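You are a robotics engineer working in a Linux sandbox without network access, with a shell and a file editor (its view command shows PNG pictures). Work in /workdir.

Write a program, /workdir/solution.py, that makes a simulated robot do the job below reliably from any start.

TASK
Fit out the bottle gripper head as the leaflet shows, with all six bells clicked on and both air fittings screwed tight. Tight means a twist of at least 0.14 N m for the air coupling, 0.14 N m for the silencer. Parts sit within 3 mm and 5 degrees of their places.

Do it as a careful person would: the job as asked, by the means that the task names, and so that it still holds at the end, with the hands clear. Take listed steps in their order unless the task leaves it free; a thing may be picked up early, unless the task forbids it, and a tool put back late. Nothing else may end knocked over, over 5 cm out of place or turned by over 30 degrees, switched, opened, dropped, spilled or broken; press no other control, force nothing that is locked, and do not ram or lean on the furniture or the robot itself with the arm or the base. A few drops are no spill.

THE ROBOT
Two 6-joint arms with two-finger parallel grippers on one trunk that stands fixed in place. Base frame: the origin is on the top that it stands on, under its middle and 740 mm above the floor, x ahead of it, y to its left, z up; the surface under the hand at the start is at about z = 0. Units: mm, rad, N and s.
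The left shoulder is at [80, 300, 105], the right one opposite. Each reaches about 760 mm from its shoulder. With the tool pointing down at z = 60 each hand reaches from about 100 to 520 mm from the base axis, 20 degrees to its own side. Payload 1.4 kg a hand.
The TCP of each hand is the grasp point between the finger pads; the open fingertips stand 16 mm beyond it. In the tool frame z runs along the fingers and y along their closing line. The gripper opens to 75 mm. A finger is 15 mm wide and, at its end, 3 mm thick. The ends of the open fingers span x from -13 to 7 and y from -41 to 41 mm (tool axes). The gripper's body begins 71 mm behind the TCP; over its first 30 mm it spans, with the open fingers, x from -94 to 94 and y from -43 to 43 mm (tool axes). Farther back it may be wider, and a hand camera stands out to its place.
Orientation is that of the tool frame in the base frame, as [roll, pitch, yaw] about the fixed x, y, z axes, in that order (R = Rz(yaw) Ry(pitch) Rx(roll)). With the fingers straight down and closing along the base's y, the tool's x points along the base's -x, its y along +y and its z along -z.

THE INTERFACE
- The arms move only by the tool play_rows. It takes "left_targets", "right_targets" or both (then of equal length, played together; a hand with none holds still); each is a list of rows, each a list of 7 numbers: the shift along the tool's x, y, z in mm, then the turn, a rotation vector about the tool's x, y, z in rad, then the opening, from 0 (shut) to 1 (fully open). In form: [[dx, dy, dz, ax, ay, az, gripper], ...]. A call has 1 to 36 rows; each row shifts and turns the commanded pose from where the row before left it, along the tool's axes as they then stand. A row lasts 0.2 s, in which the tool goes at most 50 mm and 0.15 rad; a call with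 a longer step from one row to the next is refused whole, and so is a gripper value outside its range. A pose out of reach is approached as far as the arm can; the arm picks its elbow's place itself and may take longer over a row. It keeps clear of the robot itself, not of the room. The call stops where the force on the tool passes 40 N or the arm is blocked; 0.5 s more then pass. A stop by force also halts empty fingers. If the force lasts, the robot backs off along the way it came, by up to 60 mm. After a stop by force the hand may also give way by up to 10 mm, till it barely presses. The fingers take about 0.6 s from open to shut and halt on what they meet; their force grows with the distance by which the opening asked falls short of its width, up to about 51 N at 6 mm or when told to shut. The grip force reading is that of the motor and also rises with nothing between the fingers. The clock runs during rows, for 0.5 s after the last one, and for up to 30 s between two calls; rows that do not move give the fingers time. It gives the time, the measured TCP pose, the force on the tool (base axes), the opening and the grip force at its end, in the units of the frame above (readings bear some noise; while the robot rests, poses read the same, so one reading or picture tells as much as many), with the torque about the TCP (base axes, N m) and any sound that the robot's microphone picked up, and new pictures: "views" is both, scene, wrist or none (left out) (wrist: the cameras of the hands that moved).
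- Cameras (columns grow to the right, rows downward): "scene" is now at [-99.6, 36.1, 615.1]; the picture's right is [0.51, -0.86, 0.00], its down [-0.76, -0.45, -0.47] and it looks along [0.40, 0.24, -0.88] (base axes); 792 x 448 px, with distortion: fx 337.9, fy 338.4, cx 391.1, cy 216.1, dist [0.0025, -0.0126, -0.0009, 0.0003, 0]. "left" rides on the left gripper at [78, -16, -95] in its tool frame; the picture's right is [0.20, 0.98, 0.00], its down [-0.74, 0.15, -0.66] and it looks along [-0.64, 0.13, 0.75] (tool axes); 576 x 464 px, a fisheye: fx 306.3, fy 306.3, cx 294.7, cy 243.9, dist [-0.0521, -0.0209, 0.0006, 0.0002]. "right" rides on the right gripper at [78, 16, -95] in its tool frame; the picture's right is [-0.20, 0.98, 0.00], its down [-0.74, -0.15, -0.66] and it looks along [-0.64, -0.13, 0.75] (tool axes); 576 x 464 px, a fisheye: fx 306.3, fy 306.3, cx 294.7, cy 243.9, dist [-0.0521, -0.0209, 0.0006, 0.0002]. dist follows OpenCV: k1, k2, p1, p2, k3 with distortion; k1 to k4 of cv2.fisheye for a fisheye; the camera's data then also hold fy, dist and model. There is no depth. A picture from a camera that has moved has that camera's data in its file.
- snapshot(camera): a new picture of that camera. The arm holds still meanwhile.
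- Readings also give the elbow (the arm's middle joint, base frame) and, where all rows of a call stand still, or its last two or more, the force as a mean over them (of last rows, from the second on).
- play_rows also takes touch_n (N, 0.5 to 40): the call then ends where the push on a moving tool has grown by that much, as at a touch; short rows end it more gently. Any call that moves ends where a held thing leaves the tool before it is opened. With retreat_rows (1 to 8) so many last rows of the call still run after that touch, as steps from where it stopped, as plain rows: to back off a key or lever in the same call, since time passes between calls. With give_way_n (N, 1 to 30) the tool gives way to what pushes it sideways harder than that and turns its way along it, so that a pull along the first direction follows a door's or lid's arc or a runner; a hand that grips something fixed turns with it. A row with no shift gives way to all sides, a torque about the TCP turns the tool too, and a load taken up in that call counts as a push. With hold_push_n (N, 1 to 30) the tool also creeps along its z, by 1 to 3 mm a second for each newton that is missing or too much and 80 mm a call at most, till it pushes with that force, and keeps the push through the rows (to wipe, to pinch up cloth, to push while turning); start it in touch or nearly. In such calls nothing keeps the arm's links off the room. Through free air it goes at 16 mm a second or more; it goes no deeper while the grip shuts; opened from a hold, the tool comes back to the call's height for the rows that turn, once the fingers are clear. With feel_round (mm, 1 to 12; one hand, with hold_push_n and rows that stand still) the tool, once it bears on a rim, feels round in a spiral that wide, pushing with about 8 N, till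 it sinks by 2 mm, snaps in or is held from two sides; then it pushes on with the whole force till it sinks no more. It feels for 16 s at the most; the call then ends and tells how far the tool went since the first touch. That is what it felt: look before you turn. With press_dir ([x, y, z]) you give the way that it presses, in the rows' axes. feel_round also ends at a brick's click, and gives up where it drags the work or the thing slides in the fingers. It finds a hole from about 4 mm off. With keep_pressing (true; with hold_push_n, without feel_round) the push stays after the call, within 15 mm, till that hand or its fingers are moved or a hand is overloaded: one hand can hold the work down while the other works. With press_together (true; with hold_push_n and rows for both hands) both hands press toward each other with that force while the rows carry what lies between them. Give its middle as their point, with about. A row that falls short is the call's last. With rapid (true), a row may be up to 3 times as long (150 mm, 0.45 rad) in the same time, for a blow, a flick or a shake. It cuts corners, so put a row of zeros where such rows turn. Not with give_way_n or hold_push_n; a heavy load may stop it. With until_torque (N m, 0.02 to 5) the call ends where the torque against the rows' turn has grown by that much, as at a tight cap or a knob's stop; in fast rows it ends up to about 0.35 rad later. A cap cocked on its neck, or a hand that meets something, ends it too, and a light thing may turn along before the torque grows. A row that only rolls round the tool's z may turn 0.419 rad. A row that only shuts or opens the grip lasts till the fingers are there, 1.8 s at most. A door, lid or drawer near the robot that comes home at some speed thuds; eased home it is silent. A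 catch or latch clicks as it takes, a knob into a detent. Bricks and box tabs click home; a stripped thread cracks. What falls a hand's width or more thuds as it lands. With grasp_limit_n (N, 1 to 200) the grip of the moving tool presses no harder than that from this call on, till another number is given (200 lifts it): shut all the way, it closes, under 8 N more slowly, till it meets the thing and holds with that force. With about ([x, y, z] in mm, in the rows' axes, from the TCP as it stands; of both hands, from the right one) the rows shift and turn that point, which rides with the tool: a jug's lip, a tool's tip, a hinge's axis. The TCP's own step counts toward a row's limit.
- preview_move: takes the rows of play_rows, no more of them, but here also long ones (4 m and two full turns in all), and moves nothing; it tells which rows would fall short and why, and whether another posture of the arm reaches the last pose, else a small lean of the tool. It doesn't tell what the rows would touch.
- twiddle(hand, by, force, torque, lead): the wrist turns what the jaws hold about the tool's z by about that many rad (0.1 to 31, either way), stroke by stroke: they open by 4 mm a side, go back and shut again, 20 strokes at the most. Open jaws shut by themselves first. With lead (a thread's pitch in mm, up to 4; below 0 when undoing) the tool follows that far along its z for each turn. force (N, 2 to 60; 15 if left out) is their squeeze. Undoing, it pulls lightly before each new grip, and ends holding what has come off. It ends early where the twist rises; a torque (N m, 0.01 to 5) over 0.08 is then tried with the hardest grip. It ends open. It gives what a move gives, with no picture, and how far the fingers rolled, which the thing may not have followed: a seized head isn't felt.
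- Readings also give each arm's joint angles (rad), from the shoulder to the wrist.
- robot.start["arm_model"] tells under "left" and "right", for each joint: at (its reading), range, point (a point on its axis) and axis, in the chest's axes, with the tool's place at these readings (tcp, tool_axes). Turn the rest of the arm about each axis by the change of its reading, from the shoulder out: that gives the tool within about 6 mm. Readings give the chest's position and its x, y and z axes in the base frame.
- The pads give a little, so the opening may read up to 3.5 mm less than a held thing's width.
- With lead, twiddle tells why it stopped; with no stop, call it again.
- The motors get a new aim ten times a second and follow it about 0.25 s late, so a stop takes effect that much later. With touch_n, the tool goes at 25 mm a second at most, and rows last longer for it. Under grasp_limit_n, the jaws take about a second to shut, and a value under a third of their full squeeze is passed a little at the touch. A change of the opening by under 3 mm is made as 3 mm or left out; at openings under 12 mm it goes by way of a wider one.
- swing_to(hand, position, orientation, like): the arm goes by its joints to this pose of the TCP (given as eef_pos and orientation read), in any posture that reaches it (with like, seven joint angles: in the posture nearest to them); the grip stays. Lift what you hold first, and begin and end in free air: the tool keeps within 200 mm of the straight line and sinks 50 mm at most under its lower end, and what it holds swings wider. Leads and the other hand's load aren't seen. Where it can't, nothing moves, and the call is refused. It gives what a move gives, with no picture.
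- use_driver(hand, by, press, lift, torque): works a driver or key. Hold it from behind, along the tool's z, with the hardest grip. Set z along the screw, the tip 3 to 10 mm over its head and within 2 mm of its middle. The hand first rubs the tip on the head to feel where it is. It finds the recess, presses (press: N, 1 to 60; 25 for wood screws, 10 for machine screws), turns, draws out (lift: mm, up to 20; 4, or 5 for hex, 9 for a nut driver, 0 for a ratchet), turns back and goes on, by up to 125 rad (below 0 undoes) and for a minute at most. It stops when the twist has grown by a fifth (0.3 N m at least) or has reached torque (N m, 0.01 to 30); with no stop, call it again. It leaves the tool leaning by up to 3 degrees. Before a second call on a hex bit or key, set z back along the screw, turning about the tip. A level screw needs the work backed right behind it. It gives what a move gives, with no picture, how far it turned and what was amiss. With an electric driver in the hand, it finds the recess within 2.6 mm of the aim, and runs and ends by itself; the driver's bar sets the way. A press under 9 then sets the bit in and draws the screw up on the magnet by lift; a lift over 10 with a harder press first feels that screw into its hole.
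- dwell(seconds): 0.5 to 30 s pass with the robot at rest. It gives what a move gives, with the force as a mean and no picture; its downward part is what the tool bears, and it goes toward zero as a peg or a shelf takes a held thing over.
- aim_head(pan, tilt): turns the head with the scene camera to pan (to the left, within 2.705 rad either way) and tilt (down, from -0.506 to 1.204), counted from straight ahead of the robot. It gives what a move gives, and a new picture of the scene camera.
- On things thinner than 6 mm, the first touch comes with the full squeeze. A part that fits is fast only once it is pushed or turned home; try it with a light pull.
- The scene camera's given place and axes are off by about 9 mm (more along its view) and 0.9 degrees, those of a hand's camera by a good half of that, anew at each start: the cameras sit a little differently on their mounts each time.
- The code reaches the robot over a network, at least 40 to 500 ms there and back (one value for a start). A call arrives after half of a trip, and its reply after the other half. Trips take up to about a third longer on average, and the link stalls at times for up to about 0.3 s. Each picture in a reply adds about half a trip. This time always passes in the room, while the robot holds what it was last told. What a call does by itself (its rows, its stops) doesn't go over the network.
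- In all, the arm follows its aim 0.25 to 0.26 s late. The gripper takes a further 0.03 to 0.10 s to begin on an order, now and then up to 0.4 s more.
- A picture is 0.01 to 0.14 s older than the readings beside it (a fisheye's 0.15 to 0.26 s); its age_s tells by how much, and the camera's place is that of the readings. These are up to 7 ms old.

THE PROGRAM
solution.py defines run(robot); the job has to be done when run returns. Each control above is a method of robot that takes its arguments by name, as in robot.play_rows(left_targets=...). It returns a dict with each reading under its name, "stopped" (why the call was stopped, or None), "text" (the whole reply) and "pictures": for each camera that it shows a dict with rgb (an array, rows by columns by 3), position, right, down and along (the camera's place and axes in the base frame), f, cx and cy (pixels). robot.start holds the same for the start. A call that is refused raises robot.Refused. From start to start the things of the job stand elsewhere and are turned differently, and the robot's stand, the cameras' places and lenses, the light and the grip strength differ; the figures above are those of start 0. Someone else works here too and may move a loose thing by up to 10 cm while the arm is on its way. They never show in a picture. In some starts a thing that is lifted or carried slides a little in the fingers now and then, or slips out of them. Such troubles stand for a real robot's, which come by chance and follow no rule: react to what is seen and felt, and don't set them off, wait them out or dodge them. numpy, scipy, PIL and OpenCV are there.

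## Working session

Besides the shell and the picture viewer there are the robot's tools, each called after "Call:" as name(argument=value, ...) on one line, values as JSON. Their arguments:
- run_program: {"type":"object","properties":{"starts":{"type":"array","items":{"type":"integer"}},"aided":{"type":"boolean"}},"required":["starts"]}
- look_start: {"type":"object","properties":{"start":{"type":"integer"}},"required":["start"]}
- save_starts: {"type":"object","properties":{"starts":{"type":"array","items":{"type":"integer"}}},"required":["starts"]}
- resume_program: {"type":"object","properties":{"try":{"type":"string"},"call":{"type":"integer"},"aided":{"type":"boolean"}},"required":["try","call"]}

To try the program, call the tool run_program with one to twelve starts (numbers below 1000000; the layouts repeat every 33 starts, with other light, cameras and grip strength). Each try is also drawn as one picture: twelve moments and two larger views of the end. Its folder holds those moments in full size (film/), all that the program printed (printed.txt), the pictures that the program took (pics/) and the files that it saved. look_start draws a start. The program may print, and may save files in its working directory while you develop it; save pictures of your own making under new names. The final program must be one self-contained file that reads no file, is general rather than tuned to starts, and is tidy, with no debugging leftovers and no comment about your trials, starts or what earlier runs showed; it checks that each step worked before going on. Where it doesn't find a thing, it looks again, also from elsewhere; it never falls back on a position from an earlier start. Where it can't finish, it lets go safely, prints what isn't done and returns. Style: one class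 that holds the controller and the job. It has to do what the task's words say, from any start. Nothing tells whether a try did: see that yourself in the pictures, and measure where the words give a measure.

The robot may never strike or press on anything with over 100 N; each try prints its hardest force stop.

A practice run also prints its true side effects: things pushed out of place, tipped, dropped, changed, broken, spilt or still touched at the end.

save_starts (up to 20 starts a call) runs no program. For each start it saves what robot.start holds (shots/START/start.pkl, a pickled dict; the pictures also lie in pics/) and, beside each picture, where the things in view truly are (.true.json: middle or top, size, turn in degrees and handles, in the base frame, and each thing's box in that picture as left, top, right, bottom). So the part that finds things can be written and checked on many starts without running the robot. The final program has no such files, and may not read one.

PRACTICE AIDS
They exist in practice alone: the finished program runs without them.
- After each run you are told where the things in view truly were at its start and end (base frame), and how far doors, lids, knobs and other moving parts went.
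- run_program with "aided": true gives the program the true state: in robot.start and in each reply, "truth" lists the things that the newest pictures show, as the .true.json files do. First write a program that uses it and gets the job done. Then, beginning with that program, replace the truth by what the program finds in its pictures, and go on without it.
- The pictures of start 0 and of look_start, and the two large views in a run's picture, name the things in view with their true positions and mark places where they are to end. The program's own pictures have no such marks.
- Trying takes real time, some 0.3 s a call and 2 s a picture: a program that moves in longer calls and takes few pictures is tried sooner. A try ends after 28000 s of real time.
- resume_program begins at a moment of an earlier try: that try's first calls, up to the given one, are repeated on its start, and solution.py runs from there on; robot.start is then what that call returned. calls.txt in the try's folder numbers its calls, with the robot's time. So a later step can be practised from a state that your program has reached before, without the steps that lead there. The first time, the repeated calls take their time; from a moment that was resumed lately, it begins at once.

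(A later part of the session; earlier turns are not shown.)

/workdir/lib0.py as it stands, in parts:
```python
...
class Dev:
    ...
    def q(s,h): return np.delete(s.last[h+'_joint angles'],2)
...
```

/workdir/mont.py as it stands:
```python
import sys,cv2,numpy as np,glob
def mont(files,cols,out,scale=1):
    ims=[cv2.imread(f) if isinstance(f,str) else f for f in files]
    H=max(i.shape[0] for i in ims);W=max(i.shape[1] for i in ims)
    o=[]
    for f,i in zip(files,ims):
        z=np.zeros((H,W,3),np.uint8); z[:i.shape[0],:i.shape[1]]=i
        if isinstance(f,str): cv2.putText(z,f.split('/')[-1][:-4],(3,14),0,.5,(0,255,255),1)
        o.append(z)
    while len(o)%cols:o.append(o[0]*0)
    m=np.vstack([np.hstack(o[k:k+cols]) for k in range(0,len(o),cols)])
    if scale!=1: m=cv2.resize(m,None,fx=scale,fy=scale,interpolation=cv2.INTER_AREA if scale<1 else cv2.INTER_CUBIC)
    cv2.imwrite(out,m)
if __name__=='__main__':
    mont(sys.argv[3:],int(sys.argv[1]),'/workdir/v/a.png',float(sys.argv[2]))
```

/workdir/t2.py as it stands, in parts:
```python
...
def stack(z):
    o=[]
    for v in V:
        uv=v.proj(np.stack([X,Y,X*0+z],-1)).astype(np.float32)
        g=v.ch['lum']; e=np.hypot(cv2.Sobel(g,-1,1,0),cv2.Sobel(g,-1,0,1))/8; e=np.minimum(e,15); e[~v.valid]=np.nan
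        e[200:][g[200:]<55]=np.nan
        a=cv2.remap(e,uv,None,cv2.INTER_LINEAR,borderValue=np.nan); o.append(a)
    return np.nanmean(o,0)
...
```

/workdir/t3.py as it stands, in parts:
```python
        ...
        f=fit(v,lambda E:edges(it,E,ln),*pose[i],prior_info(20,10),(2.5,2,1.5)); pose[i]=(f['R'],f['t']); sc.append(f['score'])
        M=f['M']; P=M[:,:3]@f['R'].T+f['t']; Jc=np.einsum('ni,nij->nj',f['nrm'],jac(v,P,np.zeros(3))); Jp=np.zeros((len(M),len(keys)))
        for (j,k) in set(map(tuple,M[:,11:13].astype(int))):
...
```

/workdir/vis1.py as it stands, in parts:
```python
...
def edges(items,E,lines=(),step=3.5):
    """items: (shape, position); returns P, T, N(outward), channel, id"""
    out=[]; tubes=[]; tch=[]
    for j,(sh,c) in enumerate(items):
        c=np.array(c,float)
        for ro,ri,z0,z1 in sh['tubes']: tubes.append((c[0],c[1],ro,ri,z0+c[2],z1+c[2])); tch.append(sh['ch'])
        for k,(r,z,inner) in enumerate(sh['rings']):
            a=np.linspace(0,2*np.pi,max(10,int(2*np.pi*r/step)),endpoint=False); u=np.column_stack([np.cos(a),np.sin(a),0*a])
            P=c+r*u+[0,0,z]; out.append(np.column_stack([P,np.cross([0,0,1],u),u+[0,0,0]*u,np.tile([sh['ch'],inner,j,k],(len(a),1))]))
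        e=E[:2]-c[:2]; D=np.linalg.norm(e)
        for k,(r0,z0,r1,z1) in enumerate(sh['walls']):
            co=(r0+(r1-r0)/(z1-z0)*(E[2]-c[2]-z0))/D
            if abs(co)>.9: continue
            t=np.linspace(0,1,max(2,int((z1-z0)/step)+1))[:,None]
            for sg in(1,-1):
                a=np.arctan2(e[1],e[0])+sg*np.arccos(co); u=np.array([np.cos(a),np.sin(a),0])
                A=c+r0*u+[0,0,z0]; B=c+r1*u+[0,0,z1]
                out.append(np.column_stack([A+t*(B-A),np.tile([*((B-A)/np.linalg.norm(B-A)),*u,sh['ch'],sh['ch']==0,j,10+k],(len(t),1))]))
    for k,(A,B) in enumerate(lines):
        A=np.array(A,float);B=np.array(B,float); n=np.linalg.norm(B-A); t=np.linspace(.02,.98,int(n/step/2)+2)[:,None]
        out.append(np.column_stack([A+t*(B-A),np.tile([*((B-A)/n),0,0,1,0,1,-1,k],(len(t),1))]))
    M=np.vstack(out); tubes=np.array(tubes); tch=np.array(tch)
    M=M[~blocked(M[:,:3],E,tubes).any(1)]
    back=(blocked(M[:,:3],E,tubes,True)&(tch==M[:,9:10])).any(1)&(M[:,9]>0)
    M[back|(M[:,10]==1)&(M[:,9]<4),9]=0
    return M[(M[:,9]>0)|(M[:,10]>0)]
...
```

```bash
mkdir -p /workdir/src; cd /workdir; cat > src/a_head.py <<'E'
"""Fits out the bottle gripper head: six pins, six sleeves, six bells, the air coupling, the silencer.

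The arms' readings are some degrees off, so each arm is first calibrated against the head's plate with
its own camera. Parts are then found by colour, measured by fitting their outlines, and steered home
by eye. Lengths are in mm, angles in rad; a pose is a 4 x 4 matrix.
"""
from types import SimpleNamespace as Record

import cv2
import numpy as np
from scipy.spatial.transform import Rotation

# ---------------------------------------------------------------- the robot

SIDE = {"left": 1, "right": -1}
JOINT_LOW = np.array([-2.583, -1.536, 0.035, -1.536, 0.035, -2.059])
JOINT_HIGH = np.array([3.019, 2.059, 3.054, 1.536, 3.107, 2.059])
FULL_OPENING = 75.0
# A finger from its tip up: tool z, tool x of its swept back edge, thickness.
FINGER = np.array([(15.6, -5.2, 2.3), (5, -14, 4.2), (-4, -21, 5.8), (-13, -29, 7.4), (-30, -44, 15),
                   (-45, -65, 22), (-55, -88, 25), (-70, -90, 25)])
FINGER_FRONT = 5.0
# An arm's errors: joint zeros, base shift and tilt, camera shift and tilt, sag of four joints per N m.
ARM_MEAN = np.r_[np.zeros(18), np.radians([0.03, 0.15, 0.2, 0.5])]
ARM_SPREAD = np.r_[np.radians([1.2, 1.2, 1.2, 2.5, 2.5, 2.5]), [4.0] * 3, np.radians([1.0, 1.2, 0.5]),
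                   [3.5] * 3, np.radians([0.4] * 3), np.radians([0.06, 0.12, 0.3, 0.4])]

# ---------------------------------------------------------------- the kit

PLATE_HALF = (74.2, 169.3)
PLATE_TOP = 33.7
RIM_TOP = 57.9
PORT_TOP = 38.6
STUD_TOP = 50.1
SOCKETS = [np.array([x, y, 0.0]) for x in (41.26, -41.26) for y in (82.52, 0.0, -82.52)]
PORTS = {"coupling": np.array([0.0, 146.0, 0.0]), "silencer": np.array([0.0, -146.0, 0.0])}

# An edge is sought in brightness (either way round) or where a colour, or darkness, ends.
BRIGHTNESS, BLUE, RED, YELLOW, GREEN, DARK = range(6)


def solid(colour, tubes=(), rings=(), walls=(), inner=()):
    """A turned body: tubes (r, bore, z0, z1) hide things; rings (r, z) and walls (r0, z0, r1, z1) give
    its outline, and inner rings (r, z) show as brightness edges."""
    return Record(colour=colour, tubes=tubes, rings=rings, walls=walls, inner=inner)


SOCKET = solid(BRIGHTNESS, [(22.5, 20.1, PLATE_TOP, RIM_TOP)], walls=[(22.9, 36, 22.9, 55)],
               inner=[(22.5, RIM_TOP), (20.1, RIM_TOP), (22.9, PLATE_TOP)])
AIR_HOLE = solid(DARK, rings=[(2.75, 34.0)])
STUD = solid(YELLOW, [(4.9, 0, PORT_TOP, STUD_TOP)], [(4.9, STUD_TOP)], [(4.9, 41, 4.9, 48)])
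PORT = {kind: solid(colour, [(15.8, 0, 34.0, PORT_TOP)], [(15.8, 34.0), (16.1, PORT_TOP)])
        for kind, colour in (("coupling", GREEN), ("silencer", DARK))}
SHAPE = {
    "pin": [solid(BLUE, [(18.85, 0, 3.6, 4.2), (6.37, 0, 4.2, 33.5), (5, 0, 33.5, 35.6)],
                  [(18.85, 3.6), (18.85, 4.2), (6.37, 33.5), (5, 35.6)], [(6.37, 7, 6.37, 32)])],
    "sleeve": [solid(RED, [(18.83, 15, 1.5, 4), (18, 15, 4, 30), (18.83, 15.9, 30, 32.6), (18, 15.9, 32.6, 33.9)],
                     [(18.83, 1.5), (18.83, 32.6)], [(18, 6, 18, 28)], [(15.9, 33.9)])],
    "bell": [solid(YELLOW, [(26.5, 24.15, 0.3, 49.25)], [(26.6, 0.3), (26.7, 49.25)],
                   [(26.55, 2, 26.55, 47)], [(24.15, 49.8)])],
    "coupling": [solid(GREEN, [(13, 0, 0.5, 20)], [(13, 0.5), (13, 20)], [(13, 2, 13, 18)]),
                 solid(YELLOW, [(4.5, 0, 20, 42)], [(4.5, 42)], [(5, 24, 4.5, 40)])],
    "silencer": [solid(DARK, [(11, 0, 0.5, 20)], [(11, 0.5), (11, 20)], [(11, 2, 11, 18)]),
                 solid(RED, [(7, 0, 20, 42)], [(7, 42)], [(9.5, 22, 7.2, 40)])],
}

E
cat > src/b_geom.py <<'E'
# ---------------------------------------------------------------- poses and kinematics


def pose(position=(0, 0, 0), turn=(0, 0, 0)):
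    """Pose(s) from positions and rotation vectors."""
    position, turn = np.broadcast_arrays(np.asarray(position, float), np.asarray(turn, float))
    T = np.zeros(position.shape[:-1] + (4, 4))
    T[..., :3, :3] = Rotation.from_rotvec(np.array(turn)).as_matrix()
    T[..., :3, 3], T[..., 3, 3] = position, 1
    return T


def hinge(axis, angle, position=(0, 0, 0)):
    """Pose(s) turned about the x, y or z axis (0, 1, 2)."""
    i, j = (axis + 1) % 3, (axis + 2) % 3
    T = np.zeros(np.shape(angle) + (4, 4))
    T[..., i, i] = T[..., j, j] = np.cos(angle)
    T[..., j, i], T[..., i, j] = np.sin(angle), -np.sin(angle)
    T[..., axis, axis], T[..., 3, 3], T[..., :3, 3] = 1, 1, position
    return T


def inverse(T):
    return np.linalg.inv(T)


def twist(T):
    """Shift and rotation vector of pose(s)."""
    return np.concatenate([T[..., :3, 3], Rotation.from_matrix(T[..., :3, :3]).as_rotvec()], -1)


def untwist(x):
    return pose(x[..., :3], x[..., 3:])


def carry(T, points):
    return np.asarray(points) @ np.swapaxes(T[..., :3, :3], -1, -2) + (T[:3, 3] if T.ndim == 2 else T[:, None, :3, 3])


def unit(v):
    return v / (np.linalg.norm(v, axis=-1, keepdims=True) + 1e-12)


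def spread(shift, degrees):
    """Covariance of a twist."""
    return np.diag(np.r_[np.broadcast_to(shift, 3), np.radians(np.broadcast_to(degrees, 3))] ** 2)


def adjoint(T):
    """Maps a small twist in the frame T to the frame that T is given in."""
    R = T[:3, :3]
    return np.block([[R, np.cross(T[:3, 3], R.T).T], [np.zeros((3, 3)), R]])


def shoulder(hand):
    return np.array([60.0, 300.0 * SIDE[hand], 105.0])


def links(hand, q):
    """Frames of shoulder, elbow, wrist pitch, wrist centre and tool for joint angles (..., 6)."""
    s = SIDE[hand]
    upper = hinge(2, -s * q[..., 0], shoulder(hand)) @ hinge(1, q[..., 1], (20, 0, 0))
    fore = upper @ hinge(1, q[..., 2], (0, 0, 264))
    pitch = fore @ hinge(1, q[..., 3], (-60, 0, 245))
    wrist = pitch @ hinge(0, s * (np.pi / 2 - q[..., 4]), (0, 0, 74))
    return upper, fore, pitch, wrist, wrist @ hinge(2, -s * q[..., 5]) @ hinge(2, 0, (44, 0, 166.3))


def joints(hand, T):
    """Joint angles for tool pose(s); NaN beyond the arm's length."""
    s = SIDE[hand]
    w = (T @ [-44, 0, -166.3, 1])[..., :3] - shoulder(hand)
    yaw = np.arctan2(w[..., 1], w[..., 0])
    A = hinge(2, -yaw) @ T
    swing = -np.arcsin(np.clip(A[..., 1, 2], -1, 1))
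    pitch = np.arctan2(A[..., 0, 2], A[..., 2, 2]) % (2 * np.pi)
    C = hinge(0, -swing) @ hinge(1, -pitch) @ A
    r = np.hypot(w[..., 0], w[..., 1]) - 20 - 74 * np.sin(pitch)
    z = w[..., 2] - 74 * np.cos(pitch)
    fore = np.hypot(245, 60)
    cosine = (r * r + z * z - 264 ** 2 - fore ** 2) / (2 * 264 * fore)
    bend = np.arccos(np.where(abs(cosine) < 1, cosine, np.nan))
    lift = np.arctan2(r, z) - np.arctan2(fore * np.sin(bend), 264 + fore * np.cos(bend))
    elbow = bend + np.arctan2(60, 245)
    return np.stack([-s * yaw, lift, elbow, pitch - lift - elbow, np.pi / 2 - s * swing,
                     -s * np.arctan2(C[..., 1, 0], C[..., 0, 0])], -1)


def leeway(q):
    """How far joint angles stay from their limits and from a stretched elbow."""
    room = np.minimum(np.minimum(q - JOINT_LOW, JOINT_HIGH - q).min(-1), (q[..., 2] - 0.3) / 2)
    return np.nan_to_num(room, nan=-1.0)


def sagging(hand, q, errors):
    """True less read joint angles: zero errors and the sag under the arm's own weight."""
    upper, fore, pitch, wrist, tool = links(hand, q)
    at = [T[..., :3, 3] for T in (upper, fore, pitch, wrist)]
    axes = [upper[..., :3, 1]] * 3 + [-SIDE[hand] * wrist[..., :3, 0]]
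    centres = [(at[0] + at[1]) / 2, (at[1] + at[2]) / 2, 0.3 * at[2] + 0.7 * at[3], at[3] + 54 * tool[..., :3, 2]]
    weights = [12.7, 9.8, 4.4, 9.8]
    offset = np.zeros(np.shape(q)) + errors[:6]
    for j in range(4):
        lever = sum(w * (c - at[j]) for w, c in zip(weights[j:], centres[j:])) / 1000
        offset[..., j + 1] += errors[18 + j] * (lever[..., 0] * axes[j][..., 1] - lever[..., 1] * axes[j][..., 0])
    return offset


def footing(hand, errors):
    """How the arm's base truly stands."""
    return pose(shoulder(hand) + errors[6:9], errors[9:12]) @ pose(-shoulder(hand))


def true_tool(hand, q, errors):
    return footing(hand, errors) @ links(hand, q + sagging(hand, q, errors))[-1]


def camera_mount(hand, errors):
    s = SIDE[hand]
    down, along = unit(np.array([-0.7385, 0.1528 * s, -0.6567])), unit(np.array([-0.643, 0.1333 * s, 0.7542]))
    right = unit(np.cross(down, along))
    T = pose(np.array([78, -16 * s, -95]) + errors[12:15], errors[15:18])
    T[:3, :3] = T[:3, :3] @ np.column_stack([right, np.cross(along, right), along])
    return T


E
cat > src/c_vision.py <<'E'
# ---------------------------------------------------------------- pictures


def develop(picture):
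    """A picture with its lens, white-balanced and split into the channels that edges are sought in."""
    rgb = picture["rgb"].astype(np.float32)
    view = Record(focal=np.array([picture["f"], picture.get("fy", picture["f"])]), fields={},
                  centre=np.array([picture["cx"], picture["cy"]]), dist=np.array(picture["dist"], float),
                  fisheye=picture["model"] == "fisheye", pose=pose(picture["position"]))
    u, _, vt = np.linalg.svd(np.column_stack([picture["right"], picture["down"], picture["along"]]))
    view.pose[:3, :3] = u @ vt
    rows, columns = np.indices(rgb.shape[:2])
    view.lit = np.zeros(rgb.shape[:2], bool)
    view.lit[3:-3, 3:-3] = True
    if view.fisheye:
        view.lit &= np.hypot(columns - view.centre[0], rows - view.centre[1]) < 0.98 * view.focal[0]
    sample = rgb[view.lit][::7]
    sample = sample[(sample.min(1) > 50) & (sample.max(1) < 245)]
    view.rgb = rgb / np.median(sample / sample.mean(1, keepdims=True), 0) * (150 / np.median(sample))
    r, g, b = cv2.split(cv2.GaussianBlur(view.rgb, (0, 0), 0.6))
    grey = (r + g + b) / 3
    view.channels = [grey, b - (r + g) / 2, r - (g + b) / 2, (r + g) / 2 - b, g - (r + b) / 2, -grey]
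    view.free = view.lit.copy()
    return view


def project(view, P):
    """Pixels of points in the camera's frame."""
    k = view.dist
    if view.fisheye:
        r = np.hypot(P[..., 0], P[..., 1]) + 1e-9
        t = np.minimum(np.arctan2(r, P[..., 2]), 1.35)
        scale = t * (1 + t ** 2 * (k[0] + t ** 2 * (k[1] + t ** 2 * (k[2] + t ** 2 * k[3])))) / r
        return P[..., :2] * scale[..., None] * view.focal + view.centre
    z = np.maximum(P[..., 2], 1e-3)
    x, y = np.clip(P[..., 0] / z, -1.7, 1.7), np.clip(P[..., 1] / z, -1.2, 1.2)
    r2 = x * x + y * y
    d = 1 + r2 * (k[0] + r2 * (k[1] + r2 * k[4]))
    return np.stack([x * d + 2 * k[2] * x * y + k[3] * (r2 + 2 * x * x),
                     y * d + k[2] * (r2 + 2 * y * y) + 2 * k[3] * x * y], -1) * view.focal + view.centre


def pixels(view, points):
    """Pixels of points in the base frame."""
    return project(view, carry(inverse(view.pose), points))


def ground(view, uv, z):
    """The points at height z that pixels show; NaN for those above the horizon."""
    K = np.array([[view.focal[0], 0, view.centre[0]], [0, view.focal[1], view.centre[1]], [0, 0, 1]])
    undistort = cv2.fisheye.undistortPoints if view.fisheye else cv2.undistortPoints
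    flat = undistort(np.array(uv, float).reshape(-1, 1, 2), K, view.dist).reshape(-1, 2)
    rays = np.column_stack([flat, np.ones(len(flat))]) @ view.pose[:3, :3].T
    eye = view.pose[:3, 3]
    return eye + rays * ((z - eye[2]) / np.where(rays[:, 2] < -0.05, rays[:, 2], np.nan))[:, None]


def lookup(mask, uv):
    """A mask's values at pixels; False outside the picture."""
    i = np.rint(np.nan_to_num(uv, nan=-1)).astype(int)
    inside = (i >= 0).all(-1) & (i < mask.shape[::-1]).all(-1)
    return inside & mask[i[..., 1] * inside, i[..., 0] * inside]


def cover(mask, uv, border=0):
    """Clears the convex hull of some pixels in a mask."""
    hull = cv2.convexHull(np.rint(uv).astype(np.int32))
    cv2.fillConvexPoly(mask.view(np.uint8), hull, 0)
    if border:
        cv2.polylines(mask.view(np.uint8), [hull], True, 0, 2 * border)


def colour_masks(view):
    hue, saturation, value = cv2.split(cv2.cvtColor(cv2.GaussianBlur(view.rgb, (0, 0), 0.7) / 255, cv2.COLOR_RGB2HSV))
    vivid = view.free & (value * saturation > 0.07)
    return {"pin": vivid & (hue > 205) & (hue < 240) & (saturation > 0.5),
            "sleeve": vivid & ((hue < 17) | (hue > 350)) & (saturation > 0.55),
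            "bell": vivid & (hue > 35) & (hue < 60) & (saturation > 0.6),
            "coupling": vivid & (hue > 110) & (hue < 170) & (saturation > 0.4),
            "silencer": vivid & (hue > 18) & (hue < 35) & (saturation > 0.4)}


def blobs(mask, least):
    """Centre and area of a mask's patches."""
    count, _, stats, centres = cv2.connectedComponentsWithStats(mask.astype(np.uint8))
    return [(centres[i], stats[i, 4]) for i in range(1, count) if stats[i, 4] >= least]


# ---------------------------------------------------------------- fitting outlines


def crossed(points, eye, tubes, beyond=False):
    """Which tubes (x, y, r, bore, z0, z1) lie on each point's line of sight, in front or also beyond."""
    (px, py, pz), (dx, dy, dz) = points.T[..., None], (eye - points).T[..., None]
    dz = np.where(abs(dz) < 1e-6, 1e-6, dz)
    ta, tb = (tubes[:, 4] + 0.15 - pz) / dz, (tubes[:, 5] - 0.15 - pz) / dz
    t0, t1 = np.maximum(np.minimum(ta, tb), -3 if beyond else 0), np.minimum(np.maximum(ta, tb), 1)
    ox, oy = px - tubes[:, 0], py - tubes[:, 1]
    nearest = np.clip(-(ox * dx + oy * dy) / (dx * dx + dy * dy + 1e-9), t0, np.maximum(t0, t1))
    least, first, last = (np.hypot(ox + t * dx, oy + t * dy) for t in (nearest, t0, t1))
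    return (t1 > t0) & (least < tubes[:, 2] - 0.15) & (beyond | (np.maximum(first, last) > tubes[:, 3] + 0.15))


def line_edges(a, b, outward, colour, step):
    """Edge points along a line, as rows of: point, tangent, outward direction, colour."""
    a, b = np.array(a, float), np.array(b, float)
    count = int(np.linalg.norm(b - a) / step) + 1
    t = (np.arange(count)[:, None] + 0.5) / count
    return np.column_stack([a + t * (b - a), np.tile([*unit(b - a), *outward, colour], (count, 1))])


def outline(bodies, eye, step=3.0, lines=(), screens=()):
    """The edge points of upright (solid, place) pairs that show from eye; screens only hide things."""
    rows = [line_edges(a, b, (0, 0, 1), BRIGHTNESS, 2 * step) for a, b in lines]
    for body, place in bodies:
        for colour, rings in ((body.colour, body.rings), (BRIGHTNESS, body.inner)):
            for r, z in rings:
                a = np.linspace(0, 2 * np.pi, max(10, int(2 * np.pi * r / step)), endpoint=False)
                out = np.column_stack([np.cos(a), np.sin(a), 0 * a])
                rows.append(np.column_stack([place + r * out + [0, 0, z], np.cross([0, 0, 1], out), out, 0 * a + colour]))
        e = eye - place
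        for r0, z0, r1, z1 in body.walls:
            cosine = (r0 + (r1 - r0) / (z1 - z0) * (e[2] - z0)) / (np.hypot(e[0], e[1]) + 1e-9)
            for sign in (1, -1) if abs(cosine) < 0.9 else ():
                a = np.arctan2(e[1], e[0]) + sign * np.arccos(cosine)
                out = np.array([np.cos(a), np.sin(a), 0])
                rows.append(line_edges(place + r0 * out + [0, 0, z0], place + r1 * out + [0, 0, z1], out, body.colour, step))
    tubes = np.array([(p[0], p[1], r, bore, z0 + p[2], z1 + p[2], body.colour)
                      for body, p in [*bodies, *screens] for r, bore, z0, z1 in body.tubes])
    edges = np.vstack(rows)
    edges = edges[~crossed(edges[:, :3], eye, tubes).any(1)]
    same = (tubes[:, 6] == edges[:, 9:]) & (edges[:, 9:] != BRIGHTNESS)
    return edges[~(crossed(edges[:, :3], eye, tubes, True) & same).any(1)]


def part_model(kind):
    return lambda eye: outline([(body, np.zeros(3)) for body in SHAPE[kind]], eye, 2.0)


def finger_model(width):
    """The outline of the open fingertips, in the tool's frame."""
    rows = []
    for s in (1, -1):
        inner = [(FINGER_FRONT, s * (width / 2 + 0.3), 15.4), (FINGER[0, 1], s * (width / 2 + 0.3), 15.2),
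                 (FINGER[2, 1], s * (width / 2 + 0.3), FINGER[2, 0])]
        outer = [(FINGER_FRONT, s * (width / 2 + t), z) for z, _, t in FINGER[[0, 3, 5]]]
        rows += [line_edges(inner[0], outer[0], (0, 0, 1), DARK, 0.35)]
        rows += [line_edges(a, b, (0, -s, 0.3), DARK, 1.5) for a, b in zip(inner, inner[1:])]
        rows += [line_edges(a, b, (0, s, 0), DARK, step) for a, b, step in zip(outer, outer[1:], (1.5, 3))]
    return lambda eye: np.vstack(rows)


def imaged(view, model, T):
    """A model's edge points at pose T in the camera: pixels, normals, colours, pixels per twist."""
    edges = model(inverse(T)[:3, 3])
    P = carry(T, edges[:, :3])
    uv = project(view, P)
    shown = lookup(view.free, uv) & (P[:, 2] > 10)
    edges, P, uv = edges[shown], P[shown], uv[shown]
    D = np.stack([project(view, P + 0.01 * axis) - uv for axis in T[:3, :3].T], -1) / 0.01
    tangent = np.einsum("nij,nj->ni", D, edges[:, 3:6])
    normal = unit(tangent[:, ::-1] * [1, -1])
    normal[np.einsum("ni,nij,nj->n", normal, D, edges[:, 6:9]) < 0] *= -1
    return uv, normal, edges[:, 9].astype(int), np.concatenate([D, np.cross(edges[:, None, :3], D)], -1)


def nearest_edges(view, uv, normal, colour, reach):
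    """Distance along each normal to the likeliest edge within reach, and that edge's strength."""
    steps = np.arange(-reach - 1, reach + 1.01, 0.5)
    grid = (uv[:, None] + normal[:, None] * steps[:, None]).astype(np.float32)
    profile = np.zeros(grid.shape[:2], np.float32)
    for c in np.unique(colour):
        profile[colour == c] = cv2.remap(view.channels[c], grid[colour == c], None, cv2.INTER_CUBIC,
                                         borderMode=cv2.BORDER_REPLICATE)
    fall = profile[:, :-2] - profile[:, 2:]
    fall[colour == BRIGHTNESS] = abs(fall[colour == BRIGHTNESS])
    a, b, c, steps = fall[:, :-2], fall[:, 1:-1], fall[:, 2:], steps[2:-2]
    merit = ((b >= a) & (b > c) & (b > 2.5)) * np.sqrt(abs(b)) * np.exp(-0.7 * (steps / reach) ** 2)
    best = np.arange(len(uv)), merit.argmax(1)
    a, b, c = a[best], b[best], c[best]
    found = merit[best] > 0
    return (steps[best[1]] + 0.25 * (a - c) / np.minimum(a - 2 * b + c, -1e-6)) * found, b * found


def refine(view, model, guess, covariance, start=None, reaches=(4, 2.5, 1.5, 1.5)):
    """Pulls a model's pose in the camera onto the edges nearby, held back by the guess's covariance."""
    T, stiffness = guess if start is None else start, inverse(covariance)
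    for reach in reaches:
        uv, normal, colour, J = imaged(view, model, T)
        if len(uv) < 12:
            return None
        gap, strength = nearest_edges(view, uv, normal, colour, reach)
        J = np.einsum("ni,nij->nj", normal, J)
        back, x = twist(inverse(T) @ guess), np.zeros(6)
        for share in (1, 0.6, 0.4, 0.3):
            weight = np.minimum(strength / 12, 1) / (1 + ((gap - J @ x) / max(0.5, reach * share)) ** 2) ** 2
            information = J.T @ (J * weight[:, None])
            x = np.linalg.solve(information + stiffness, J.T @ (weight * gap) + stiffness @ back)
        T = T @ untwist(x)
    hits = (strength > 4) & (abs(gap - J @ x) < 0.8)
    off = twist(inverse(guess) @ T)
    return Record(pose=T, information=information, pull=stiffness @ off, surprise=np.sqrt(off @ stiffness @ off),
                  score=hits.mean(), count=len(uv), uv=uv, hits=hits)


def edge_field(view, colour, blur):
    """Blurred edge directions of a channel as complex numbers; doubled in angle for brightness."""
    if (colour, blur) not in view.fields:
        gx, gy = (cv2.Sobel(view.channels[colour], -1, *order) / -8 for order in ((1, 0), (0, 1)))
        size = np.hypot(gx, gy) + 1e-6
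        field = ((gx + 1j * gy) / size) ** (2 if colour == BRIGHTNESS else 1) * size ** 2 / (size ** 2 + 25) * view.lit
        view.fields[colour, blur] = (cv2.GaussianBlur(field.real, (0, 0), blur)
                                     + 1j * cv2.GaussianBlur(field.imag, (0, 0), blur)) * np.hypot(1, blur / 1.5)
    return view.fields[colour, blur]


def agreement(view, uv, normal, colour, blur):
    """How well sets of edge points (sets, points, 2) lie on edges that run their way."""
    rows, columns = view.lit.shape
    index = np.clip(uv[..., 1] + 0.5, 0, rows - 1).astype(int) * columns + np.clip(uv[..., 0] + 0.5, 0, columns - 1).astype(int)
    total = np.zeros(len(uv))
    for c in np.unique(colour):
        own = colour == c
        turn = (normal[own] @ [1, -1j]) ** (2 if c == BRIGHTNESS else 1)
        total += (edge_field(view, c, blur).ravel()[index[:, own]] @ turn.astype(np.complex64)).real
    return total / len(colour)


def locate(view, model, guess, covariance):
    """Finds a model's pose in the camera anywhere within the guess's covariance."""
    uv, normal, colour, J = imaged(view, model, guess)
    if len(uv) < 12:
        return None
    random = np.random.default_rng(0)
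    few = random.permutation(len(uv))[:260]
    uv, normal, colour = uv[few], normal[few], colour[few]
    root = np.linalg.cholesky(covariance)
    _, sizes, axes = np.linalg.svd((J[few] @ root).reshape(-1, 6) / np.sqrt(len(few)), full_matrices=False)
    basis = root @ axes.T
    shifts = (J[few] @ basis).reshape(-1, 6).T.astype(np.float32)
    tries = random.normal(size=(int(np.clip(np.prod(1 + sizes / 1.2) * 30, 200, 16000)), 6)) * np.where(sizes > 1.5, 1.3, 0.3)
    for blur, keep in ((3.5, 40), (2.5, 30), (1.5, 20), (1.0, 12)):
        merit = np.concatenate([agreement(view, uv + (batch @ shifts).reshape(len(batch), -1, 2), normal, colour, blur)
                                for batch in np.array_split(tries, len(tries) // 2000 + 1)])
        merit -= 0.003 * (tries ** 2).sum(1)
        leaders = []
        for x in tries[np.argsort(-merit)[:600]]:
            if len(leaders) < keep and (not leaders or np.linalg.norm((leaders - x) * sizes, axis=1).min() > blur):
                leaders.append(x)
        jitter = random.normal(size=(60, 1, 6)) * np.minimum(0.45 * blur / (sizes + 1e-6), 0.6)
        tries = np.vstack([leaders, (leaders + jitter).reshape(-1, 6)])
    fits = [refine(view, model, guess, covariance, guess @ untwist(basis @ x)) for x in leaders[:3 if sizes[0] > 4 else 1]]
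    return max(filter(None, fits), key=lambda fit: fit.score - 0.002 * fit.surprise ** 2, default=None)


def plate_model(stages=(0,) * 6, fitted=(), step=3.5):
    """The plate's edges when each socket holds so many of pin, sleeve and bell."""
    bodies, screens = [], []
    for place, stage in zip(SOCKETS, stages):
        bodies += [(SHAPE["bell"][0], place + [0, 0, PLATE_TOP])] if stage == 3 else [(SOCKET, place)]
        bodies += [(AIR_HOLE, place + [0, -11, 0])] * (stage == 0)
        screens += [(SHAPE[kind][0], place + [0, 0, z]) for kind, z in (("pin", PLATE_TOP), ("sleeve", 38))[:stage]]
    for kind, place in PORTS.items():
        bodies += [(PORT[kind], place)] + [(STUD, place)] * (kind not in fitted)
        screens += [(body, place + [0, 0, PORT_TOP]) for body in SHAPE[kind] if kind in fitted]
    corners = [(a * PLATE_HALF[0], b * PLATE_HALF[1], PLATE_TOP) for a, b in ((1, 1), (1, -1), (-1, -1), (-1, 1))]
    return lambda eye: outline(bodies, eye, step, list(zip(corners, corners[1:] + corners[:1])), screens)


def find_plate(view):
    """The plate in a scene picture: tries every turn about each green patch."""
    model, to_camera, trials = plate_model(), inverse(view.pose), []
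    nudges = np.array([(u, v) for u in range(-4, 5, 2) for v in range(-4, 5, 2)])[:, None]
    for centre, _ in blobs(colour_masks(view)["coupling"], 25):
        port = ground(view, centre, PORT_TOP)[0] * [1, 1, 0]
        if not np.linalg.norm(port) < 800:
            continue
        for yaw in np.radians(np.arange(-90, 91, 2.0)):
            T = to_camera @ hinge(2, yaw, port) @ pose(-PORTS["coupling"])
            uv, normal, colour, _ = imaged(view, model, T)
            if len(uv) > 300:
                trials.append((agreement(view, uv + nudges, normal, colour, 1.5).max(), T))
    trials.sort(key=lambda trial: -trial[0])
    fits = [locate(view, model, T, spread([7, 7, 7], [0.7, 0.7, 1.5])) for _, T in trials[:3]]
    return max(filter(None, fits), key=lambda fit: fit.score, default=None)


E
cat > core.py <<'E'
import glob as _g
for _f in ('a_head','b_geom','c_vision'): exec(compile(open(f'/workdir/src/{_f}.py').read(),_f,'exec'))
import pickle,json,time
from mont import mont
np.set_printoptions(precision=2,suppress=True,linewidth=170)
def draw(v,fits,k=2,crop=None):
    im=cv2.resize(np.clip(v.rgb,0,255).astype(np.uint8)[:,:,::-1],None,fx=k,fy=k,interpolation=cv2.INTER_CUBIC)
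    for f in fits:
        if f is None: continue
        for u,h in zip(f.uv,f.hits):
            u=np.rint((u+.5)*k-.5).astype(int); cv2.circle(im,tuple(u.tolist()),1 if k>1.5 else 0,(0,255,0) if h else (255,0,255),-1)
    if crop: im=im[int(crop[1]*k):int(crop[3]*k),int(crop[0]*k):int(crop[2]*k)]
    return im
E
cat > t7.py <<'E'
from core import *
out={}; M={h:[] for h in SIDE}
for i in range(33):
    s=pickle.load(open(f'shots/{i}/start.pkl','rb')); v=develop(s['pictures']['scene']); t0=time.time()
    f=find_plate(v); t1=time.time()-t0; txt=''
    for h in SIDE:
        w=develop(s['pictures'][h]); m=camera_mount(h,ARM_MEAN)
        g=locate(w,finger_model(s[h+'_width']),inverse(m),spread(3.5,.4))
        e=inverse(g.pose)@inverse(m); d=inverse(g.pose)[:3,3]-m[:3,3]; M[h].append(np.r_[d,np.degrees(twist(e)[3:])]); txt+=f' | {g.score:.2f} {d}'
    if f is None: print(i,None,txt); continue
    T=v.pose@f.pose; x=twist(T); out[i]=(T,f.score,v.pose)
    print(i,f'{t1:.1f}s {f.score:.2f}',x[:3].round(0),np.degrees(x[3:]).round(1),txt)
for h in SIDE: print(h,np.mean(M[h],0),np.std(M[h],0))
pickle.dump(out,open('plates.pkl','wb'))
E
python3 t7.py
```

```text
0 1.3s 0.77 [312. 251.  -7.] [-0.3 -0.1 -0. ]  | 0.52 [ 4.5  -5.93 -3.59] | 0.59 [ 0.86  2.99 -1.44]
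1 2.3s 0.79 [ 302. -247.   -0.] [ 0.7 -0.3 -0. ]  | 0.43 [-3.69 -2.74 -1.53] | 0.65 [ 2.43 -2.6   8.05]
2 1.4s 0.78 [307. 246.   4.] [ 0.  -0.3 -0.2]  | 0.72 [-4.85  4.38 -2.74] | 0.62 [ 2.8   8.79 -5.83]
3 1.9s 0.75 [308. -53.   7.] [ 0.3 -0.9  0.4]  | 0.73 [ 1.19 -0.51 -1.98] | 0.73 [-4.98 -2.93  1.99]
4 2.3s 0.81 [300. -53.  -4.] [ 0.1 -0.3  0.3]  | 0.73 [-0.02 -0.22 -0.16] | 0.67 [1.26 1.76 1.03]
5 1.8s 0.77 [301.  47.  11.] [ 0.3 -0.7 -0.5]  | 0.68 [-0.25  3.39  2.13] | 0.68 [ 2.73  4.64 -6.64]
6 1.8s 0.76 [306.  52.  -5.] [ 0.1 -0.2 -0.2]  | 0.63 [-11.15   1.84   3.69] | 0.62 [-6.71  2.85  2.73]
7 1.7s 0.80 [ 389. -180.    7.] [-0.5  0.5 45.6]  | 0.63 [  1.48  -0.37 -10.65] | 0.61 [ 4.73  0.24 -5.91]
8 1.7s 0.78 [312. 252.  10.] [-0.2 -0.8  1. ]  | 0.48 [-7.38  0.79 12.62] | 0.58 [ 4.81  3.4  -2.37]
9 1.6s 0.78 [ 318. -200.   -6.] [ 0.1 -0.8 -0.5]  | 0.65 [-4.73  1.71 -2.69] | 0.69 [ 1.22 -2.83 -0.9 ]
10 1.8s 0.78 [325. -51. -13.] [-0.1 -0.5 -0.2]  | 0.75 [-4.66 -3.89 -3.89] | 0.66 [-5.08  0.49  1.07]
11 1.7s 0.79 [301.  -1.   7.] [-0.4 -0.4  0.1]  | 0.61 [-11.87  -1.75   4.2 ] | 0.65 [-6.81 -0.75 -0.25]
12 1.7s 0.79 [ 308. -153.   -2.] [-0.4 -0.4 -0.3]  | 0.60 [ 4.47  2.03 -6.88] | 0.65 [-7.01 -0.38  2.27]
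13 1.8s 0.80 [ 312. -271.   -6.] [-0.8 -0.5 -0.2]  | 0.50 [ 5.6   0.82 -4.7 ] | 0.77 [10.17 -3.01 -8.51]
14 1.8s 0.75 [309. 171. -13.] [ 0.4 -0.4  0.1]  | 0.69 [-1.11  0.76 -6.14] | 0.71 [ 2.15 -1.49  2.88]
15 1.7s 0.73 [314. 145.   1.] [-0.1 -0.5  0. ]  | 0.77 [-3.04  2.34 -4.98] | 0.70 [-3.38 -2.75  3.49]
16 1.9s 0.77 [310.  36.  -7.] [-0.2 -0.2 -0.7]  | 0.60 [-4.77 -1.76  4.9 ] | 0.71 [-7.9  -1.19  5.24]
17 1.9s 0.80 [310. 145.  -3.] [ 0.1 -0.7  0.1]  | 0.70 [ 2.6   2.28 -2.83] | 0.68 [-2.9  -2.26  3.11]
18 1.8s 0.76 [ 316. -237.    1.] [ 0.  -0.7  1.1]  | 0.43 [-0.75 -1.97  2.99] | 0.74 [-1.11 -1.73 -1.43]
19 None  | 0.68 [ 4.37 -0.25 -9.28] | 0.58 [-5.91  5.83  6.35]
20 1.8s 0.80 [ 317. -266.    5.] [-0.8 -0.6  0.8]  | 0.43 [ 5.83  3.51 -3.85] | 0.59 [-8.98 -2.1   4.94]
21 1.7s 0.82 [ 311. -169.   -4.] [ 0.1  0.2 44.7]  | 0.68 [-1.43  2.28  5.79] | 0.72 [-5.73  0.19 -4.89]
22 1.7s 0.80 [ 331. -110.   -1.] [-0.5 -0.1 44.4]  | 0.65 [-2.15  2.96 -0.47] | 0.74 [ 3.34 -0.17 -3.56]
23 1.6s 0.80 [302.  51.  -9.] [-0.1 -0.4 -0.4]  | 0.65 [ 4.56  3.94 -3.13] | 0.67 [ 1.12 -1.99 -2.4 ]
24 1.7s 0.79 [ 311. -157.  -12.] [-0.2 -0.  -0.1]  | 0.63 [-11.73   3.51   7.  ] | 0.83 [ 8.27 -0.07 -9.36]
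25 1.0s 0.76 [305. 248.  -9.] [-0.3 -0.  -0.4]  | 0.71 [-0.48  1.97 -8.8 ] | 0.68 [-0.07 -5.31 -3.35]
26 1.7s 0.72 [308. 151.   7.] [ 0.1 -0.3  0.1]  | 0.73 [-0.32  4.26 -0.91] | 0.68 [-1.4   0.67 -3.59]
27 1.6s 0.79 [ 308. -195.   -7.] [-0.3  0.2 -0.3]  | 0.70 [-3.56  3.5   0.48] | 0.65 [ 5.61 -0.17 -4.94]
28 1.5s 0.73 [302. 134.  -8.] [-0.7 -0.2 -0.3]  | 0.73 [ 2.56 -3.5  -9.23] | 0.77 [-2.5  -1.81 -5.27]
29 1.4s 0.78 [ 274. -143.  -15.] [ 0.6 -0.7  0.4]  | 0.73 [ 1.66 -1.21  0.51] | 0.65 [-4.12 -7.39  3.81]
30 1.0s 0.77 [314.  52.   3.] [-0.2 -0.2 -0.6]  | 0.63 [-2.74  2.95  0.69] | 0.75 [-2.92 -3.56 -3.64]
31 1.6s 0.79 [ 251. -192.    1.] [ 0.6 -0.2 -0.2]  | 0.60 [-3.44 -0.66 -4.27] | 0.73 [-3.68 -3.33 -0.66]
32 1.7s 0.82 [303. -54.   4.] [-0.2 -0.2  0.3]  | 0.77 [-1.72 -2.21  2.06] | 0.71 [-6.22  9.67 -0.85]
left [-1.42  0.67 -1.38  0.01 -0.2   0.  ] [4.65 2.6  5.07 0.13 0.1  0.1 ]
right [-1.09 -0.19 -0.87 -0.08 -0.26  0.02] [4.8  3.6  4.31 0.13 0.1  0.1 ]
```

```bash
cd /workdir; cat > t8.py <<'E'
from core import *
o=[]
for i,h in ((1,'left'),(4,'right'),(8,'left'),(24,'right')):
    s=pickle.load(open(f'shots/{i}/start.pkl','rb')); w=develop(s['pictures'][h]); m=camera_mount(h,ARM_MEAN)
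    g=locate(w,finger_model(s[h+'_width']),inverse(m),spread(4.5,.4))
    w.rgb=(np.clip(w.rgb/255,0,1)**.6*255)
    o.append(draw(w,[g],3,(130,170,450,330)))
mont(o,2,'v/a.png',.9)
E
python3 t8.py
```

```text
(no output)
```

View /workdir/v/a.png

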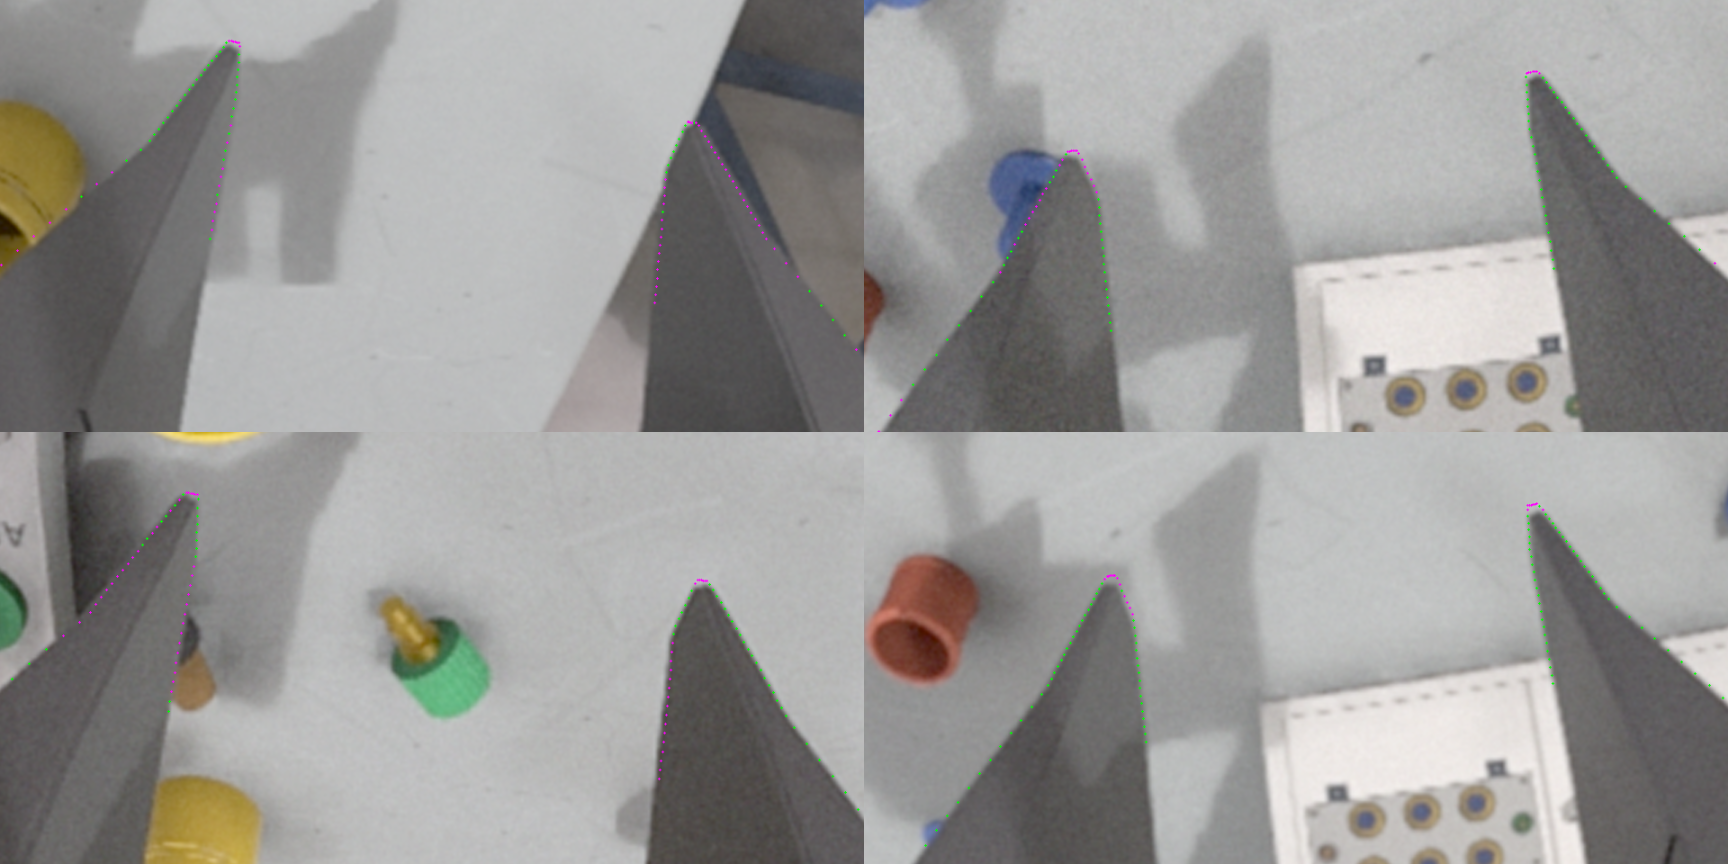

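```bash
cd /workdir; cat > t8.py <<'E'
from core import *
V=[]
for i in range(33):
    s=pickle.load(open(f'shots/{i}/start.pkl','rb'))
    for h in SIDE: V.append([develop(s['pictures'][h]),h,s[h+'_width'],None])
# vertices (x, y beyond the pad, z): tip inner, tip outer, knee, outer far, back tip, back far
p=np.array([[5,.3,14.6],[5,2.3,14.8],[5,7.4,-13],[5,22,-45],[-5.2,.3,15.2],[-21,.3,-4]])
segs=[(0,1,(0,0,1),6),(0,4,(0,-1,.3),8),(4,5,(0,-1,.3),16),(1,2,(0,1,0),20),(2,3,(0,1,0),12)]
def edges(p,w):
    rows=[];W=[]
    for s in(1,-1):
        for a,b,o,n in segs:
            A,B=(p[[a,b]]+[0,w/2,0])*[1,s,1]; t=(np.arange(n)[:,None]+.5)/n
            rows.append(np.column_stack([A+t*(B-A),np.tile([*unit(B-A),o[0],o[1]*s,o[2],DARK],(n,1))]))
    return np.vstack(rows)
cov=spread(4.5,.4); p0=p.copy()
for it in range(7):
    A=np.zeros((18,18));B=np.zeros(18); sc=[];ms=[]
    for e in V:
        v,h,w,T=e; g=inverse(camera_mount(h,ARM_MEAN)); E=edges(p,w); m=lambda eye:E
        f=locate(v,m,g,cov) if T is None else refine(v,m,g,cov,T,(2.5,1.5)); e[3]=T=f.pose; sc.append(f.score)
        ms.append(np.r_[inverse(T)[:3,3]-inverse(g)[:3,3],np.degrees(twist(inverse(T)@g)[3:])]*([1,1,1,1,1,1] if h=='right' else [1,-1,1,-1,1,-1]))
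        uv,n,c,J=imaged(v,m,T); gap,st=nearest_edges(v,uv,n,c,2.5); J=np.einsum('ni,nij->nj',n,J)
        Jp=np.stack([((edges(p+d.reshape(6,3)*.01,w)[:,:3]-E[:,:3])*J[:,:3]).sum(1)/.01 for d in np.eye(18)],1)
        wt=np.minimum(st/12,1)/(1+gap**2)**2; Hc=J.T@(J*wt[:,None])+inverse(cov); X=J.T@(Jp*wt[:,None]); bc=J.T@(wt*gap)-f.pull
        A+=Jp.T@(Jp*wt[:,None])-X.T@np.linalg.solve(Hc,X); B+=Jp.T@(wt*gap)-X.T@np.linalg.solve(Hc,bc)
    K=np.diag(np.array([[1,30,1],[1,1,1],[1,1,1],[1,1,30],[1,30,1],[1,30,30]]).ravel()*1.)
    p=p+np.linalg.solve(A+K,B-K@(p-p0).ravel()).reshape(6,3)*1.3
    print(np.mean(sc),np.min(sc),np.mean(ms,0),np.std(ms,0))
print(p)
E
python3 t8.py
```

```text
0.6703323558162267 0.47580645161290325 [-1.45 -0.43 -0.77 -0.08 -0.17  0.03] [4.81 3.15 4.96 0.17 0.1  0.13]
0.9257086999022482 0.6370967741935484 [-0.41 -0.24 -0.47  0.02  0.02  0.03] [4.8  3.16 5.06 0.23 0.17 0.19]
0.9298631476050832 0.6370967741935484 [-0.61 -0.31 -0.61 -0.02 -0.01  0.03] [4.78 3.15 5.07 0.23 0.17 0.19]
0.9292521994134897 0.6370967741935484 [-0.52 -0.3  -0.56 -0.01 -0.    0.03] [4.78 3.15 5.07 0.23 0.17 0.19]
0.9297409579667645 0.6370967741935484 [-0.55 -0.31 -0.58 -0.01 -0.    0.03] [4.78 3.15 5.07 0.23 0.17 0.19]
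0.929130009775171 0.6370967741935484 [-0.54 -0.3  -0.58 -0.01 -0.    0.03] [4.78 3.15 5.07 0.23 0.17 0.19]
0.929130009775171 0.6370967741935484 [-0.54 -0.3  -0.57 -0.01 -0.    0.03] [4.78 3.15 5.07 0.23 0.17 0.19]
[[  5.22   0.25  15.07]
 [  6.01   2.74  15.08]
 [  5.88   7.79 -12.29]
 [  5.82  21.51 -45.01]
 [ -5.21   0.1   14.74]
 [-22.17   0.31  -3.96]]
```

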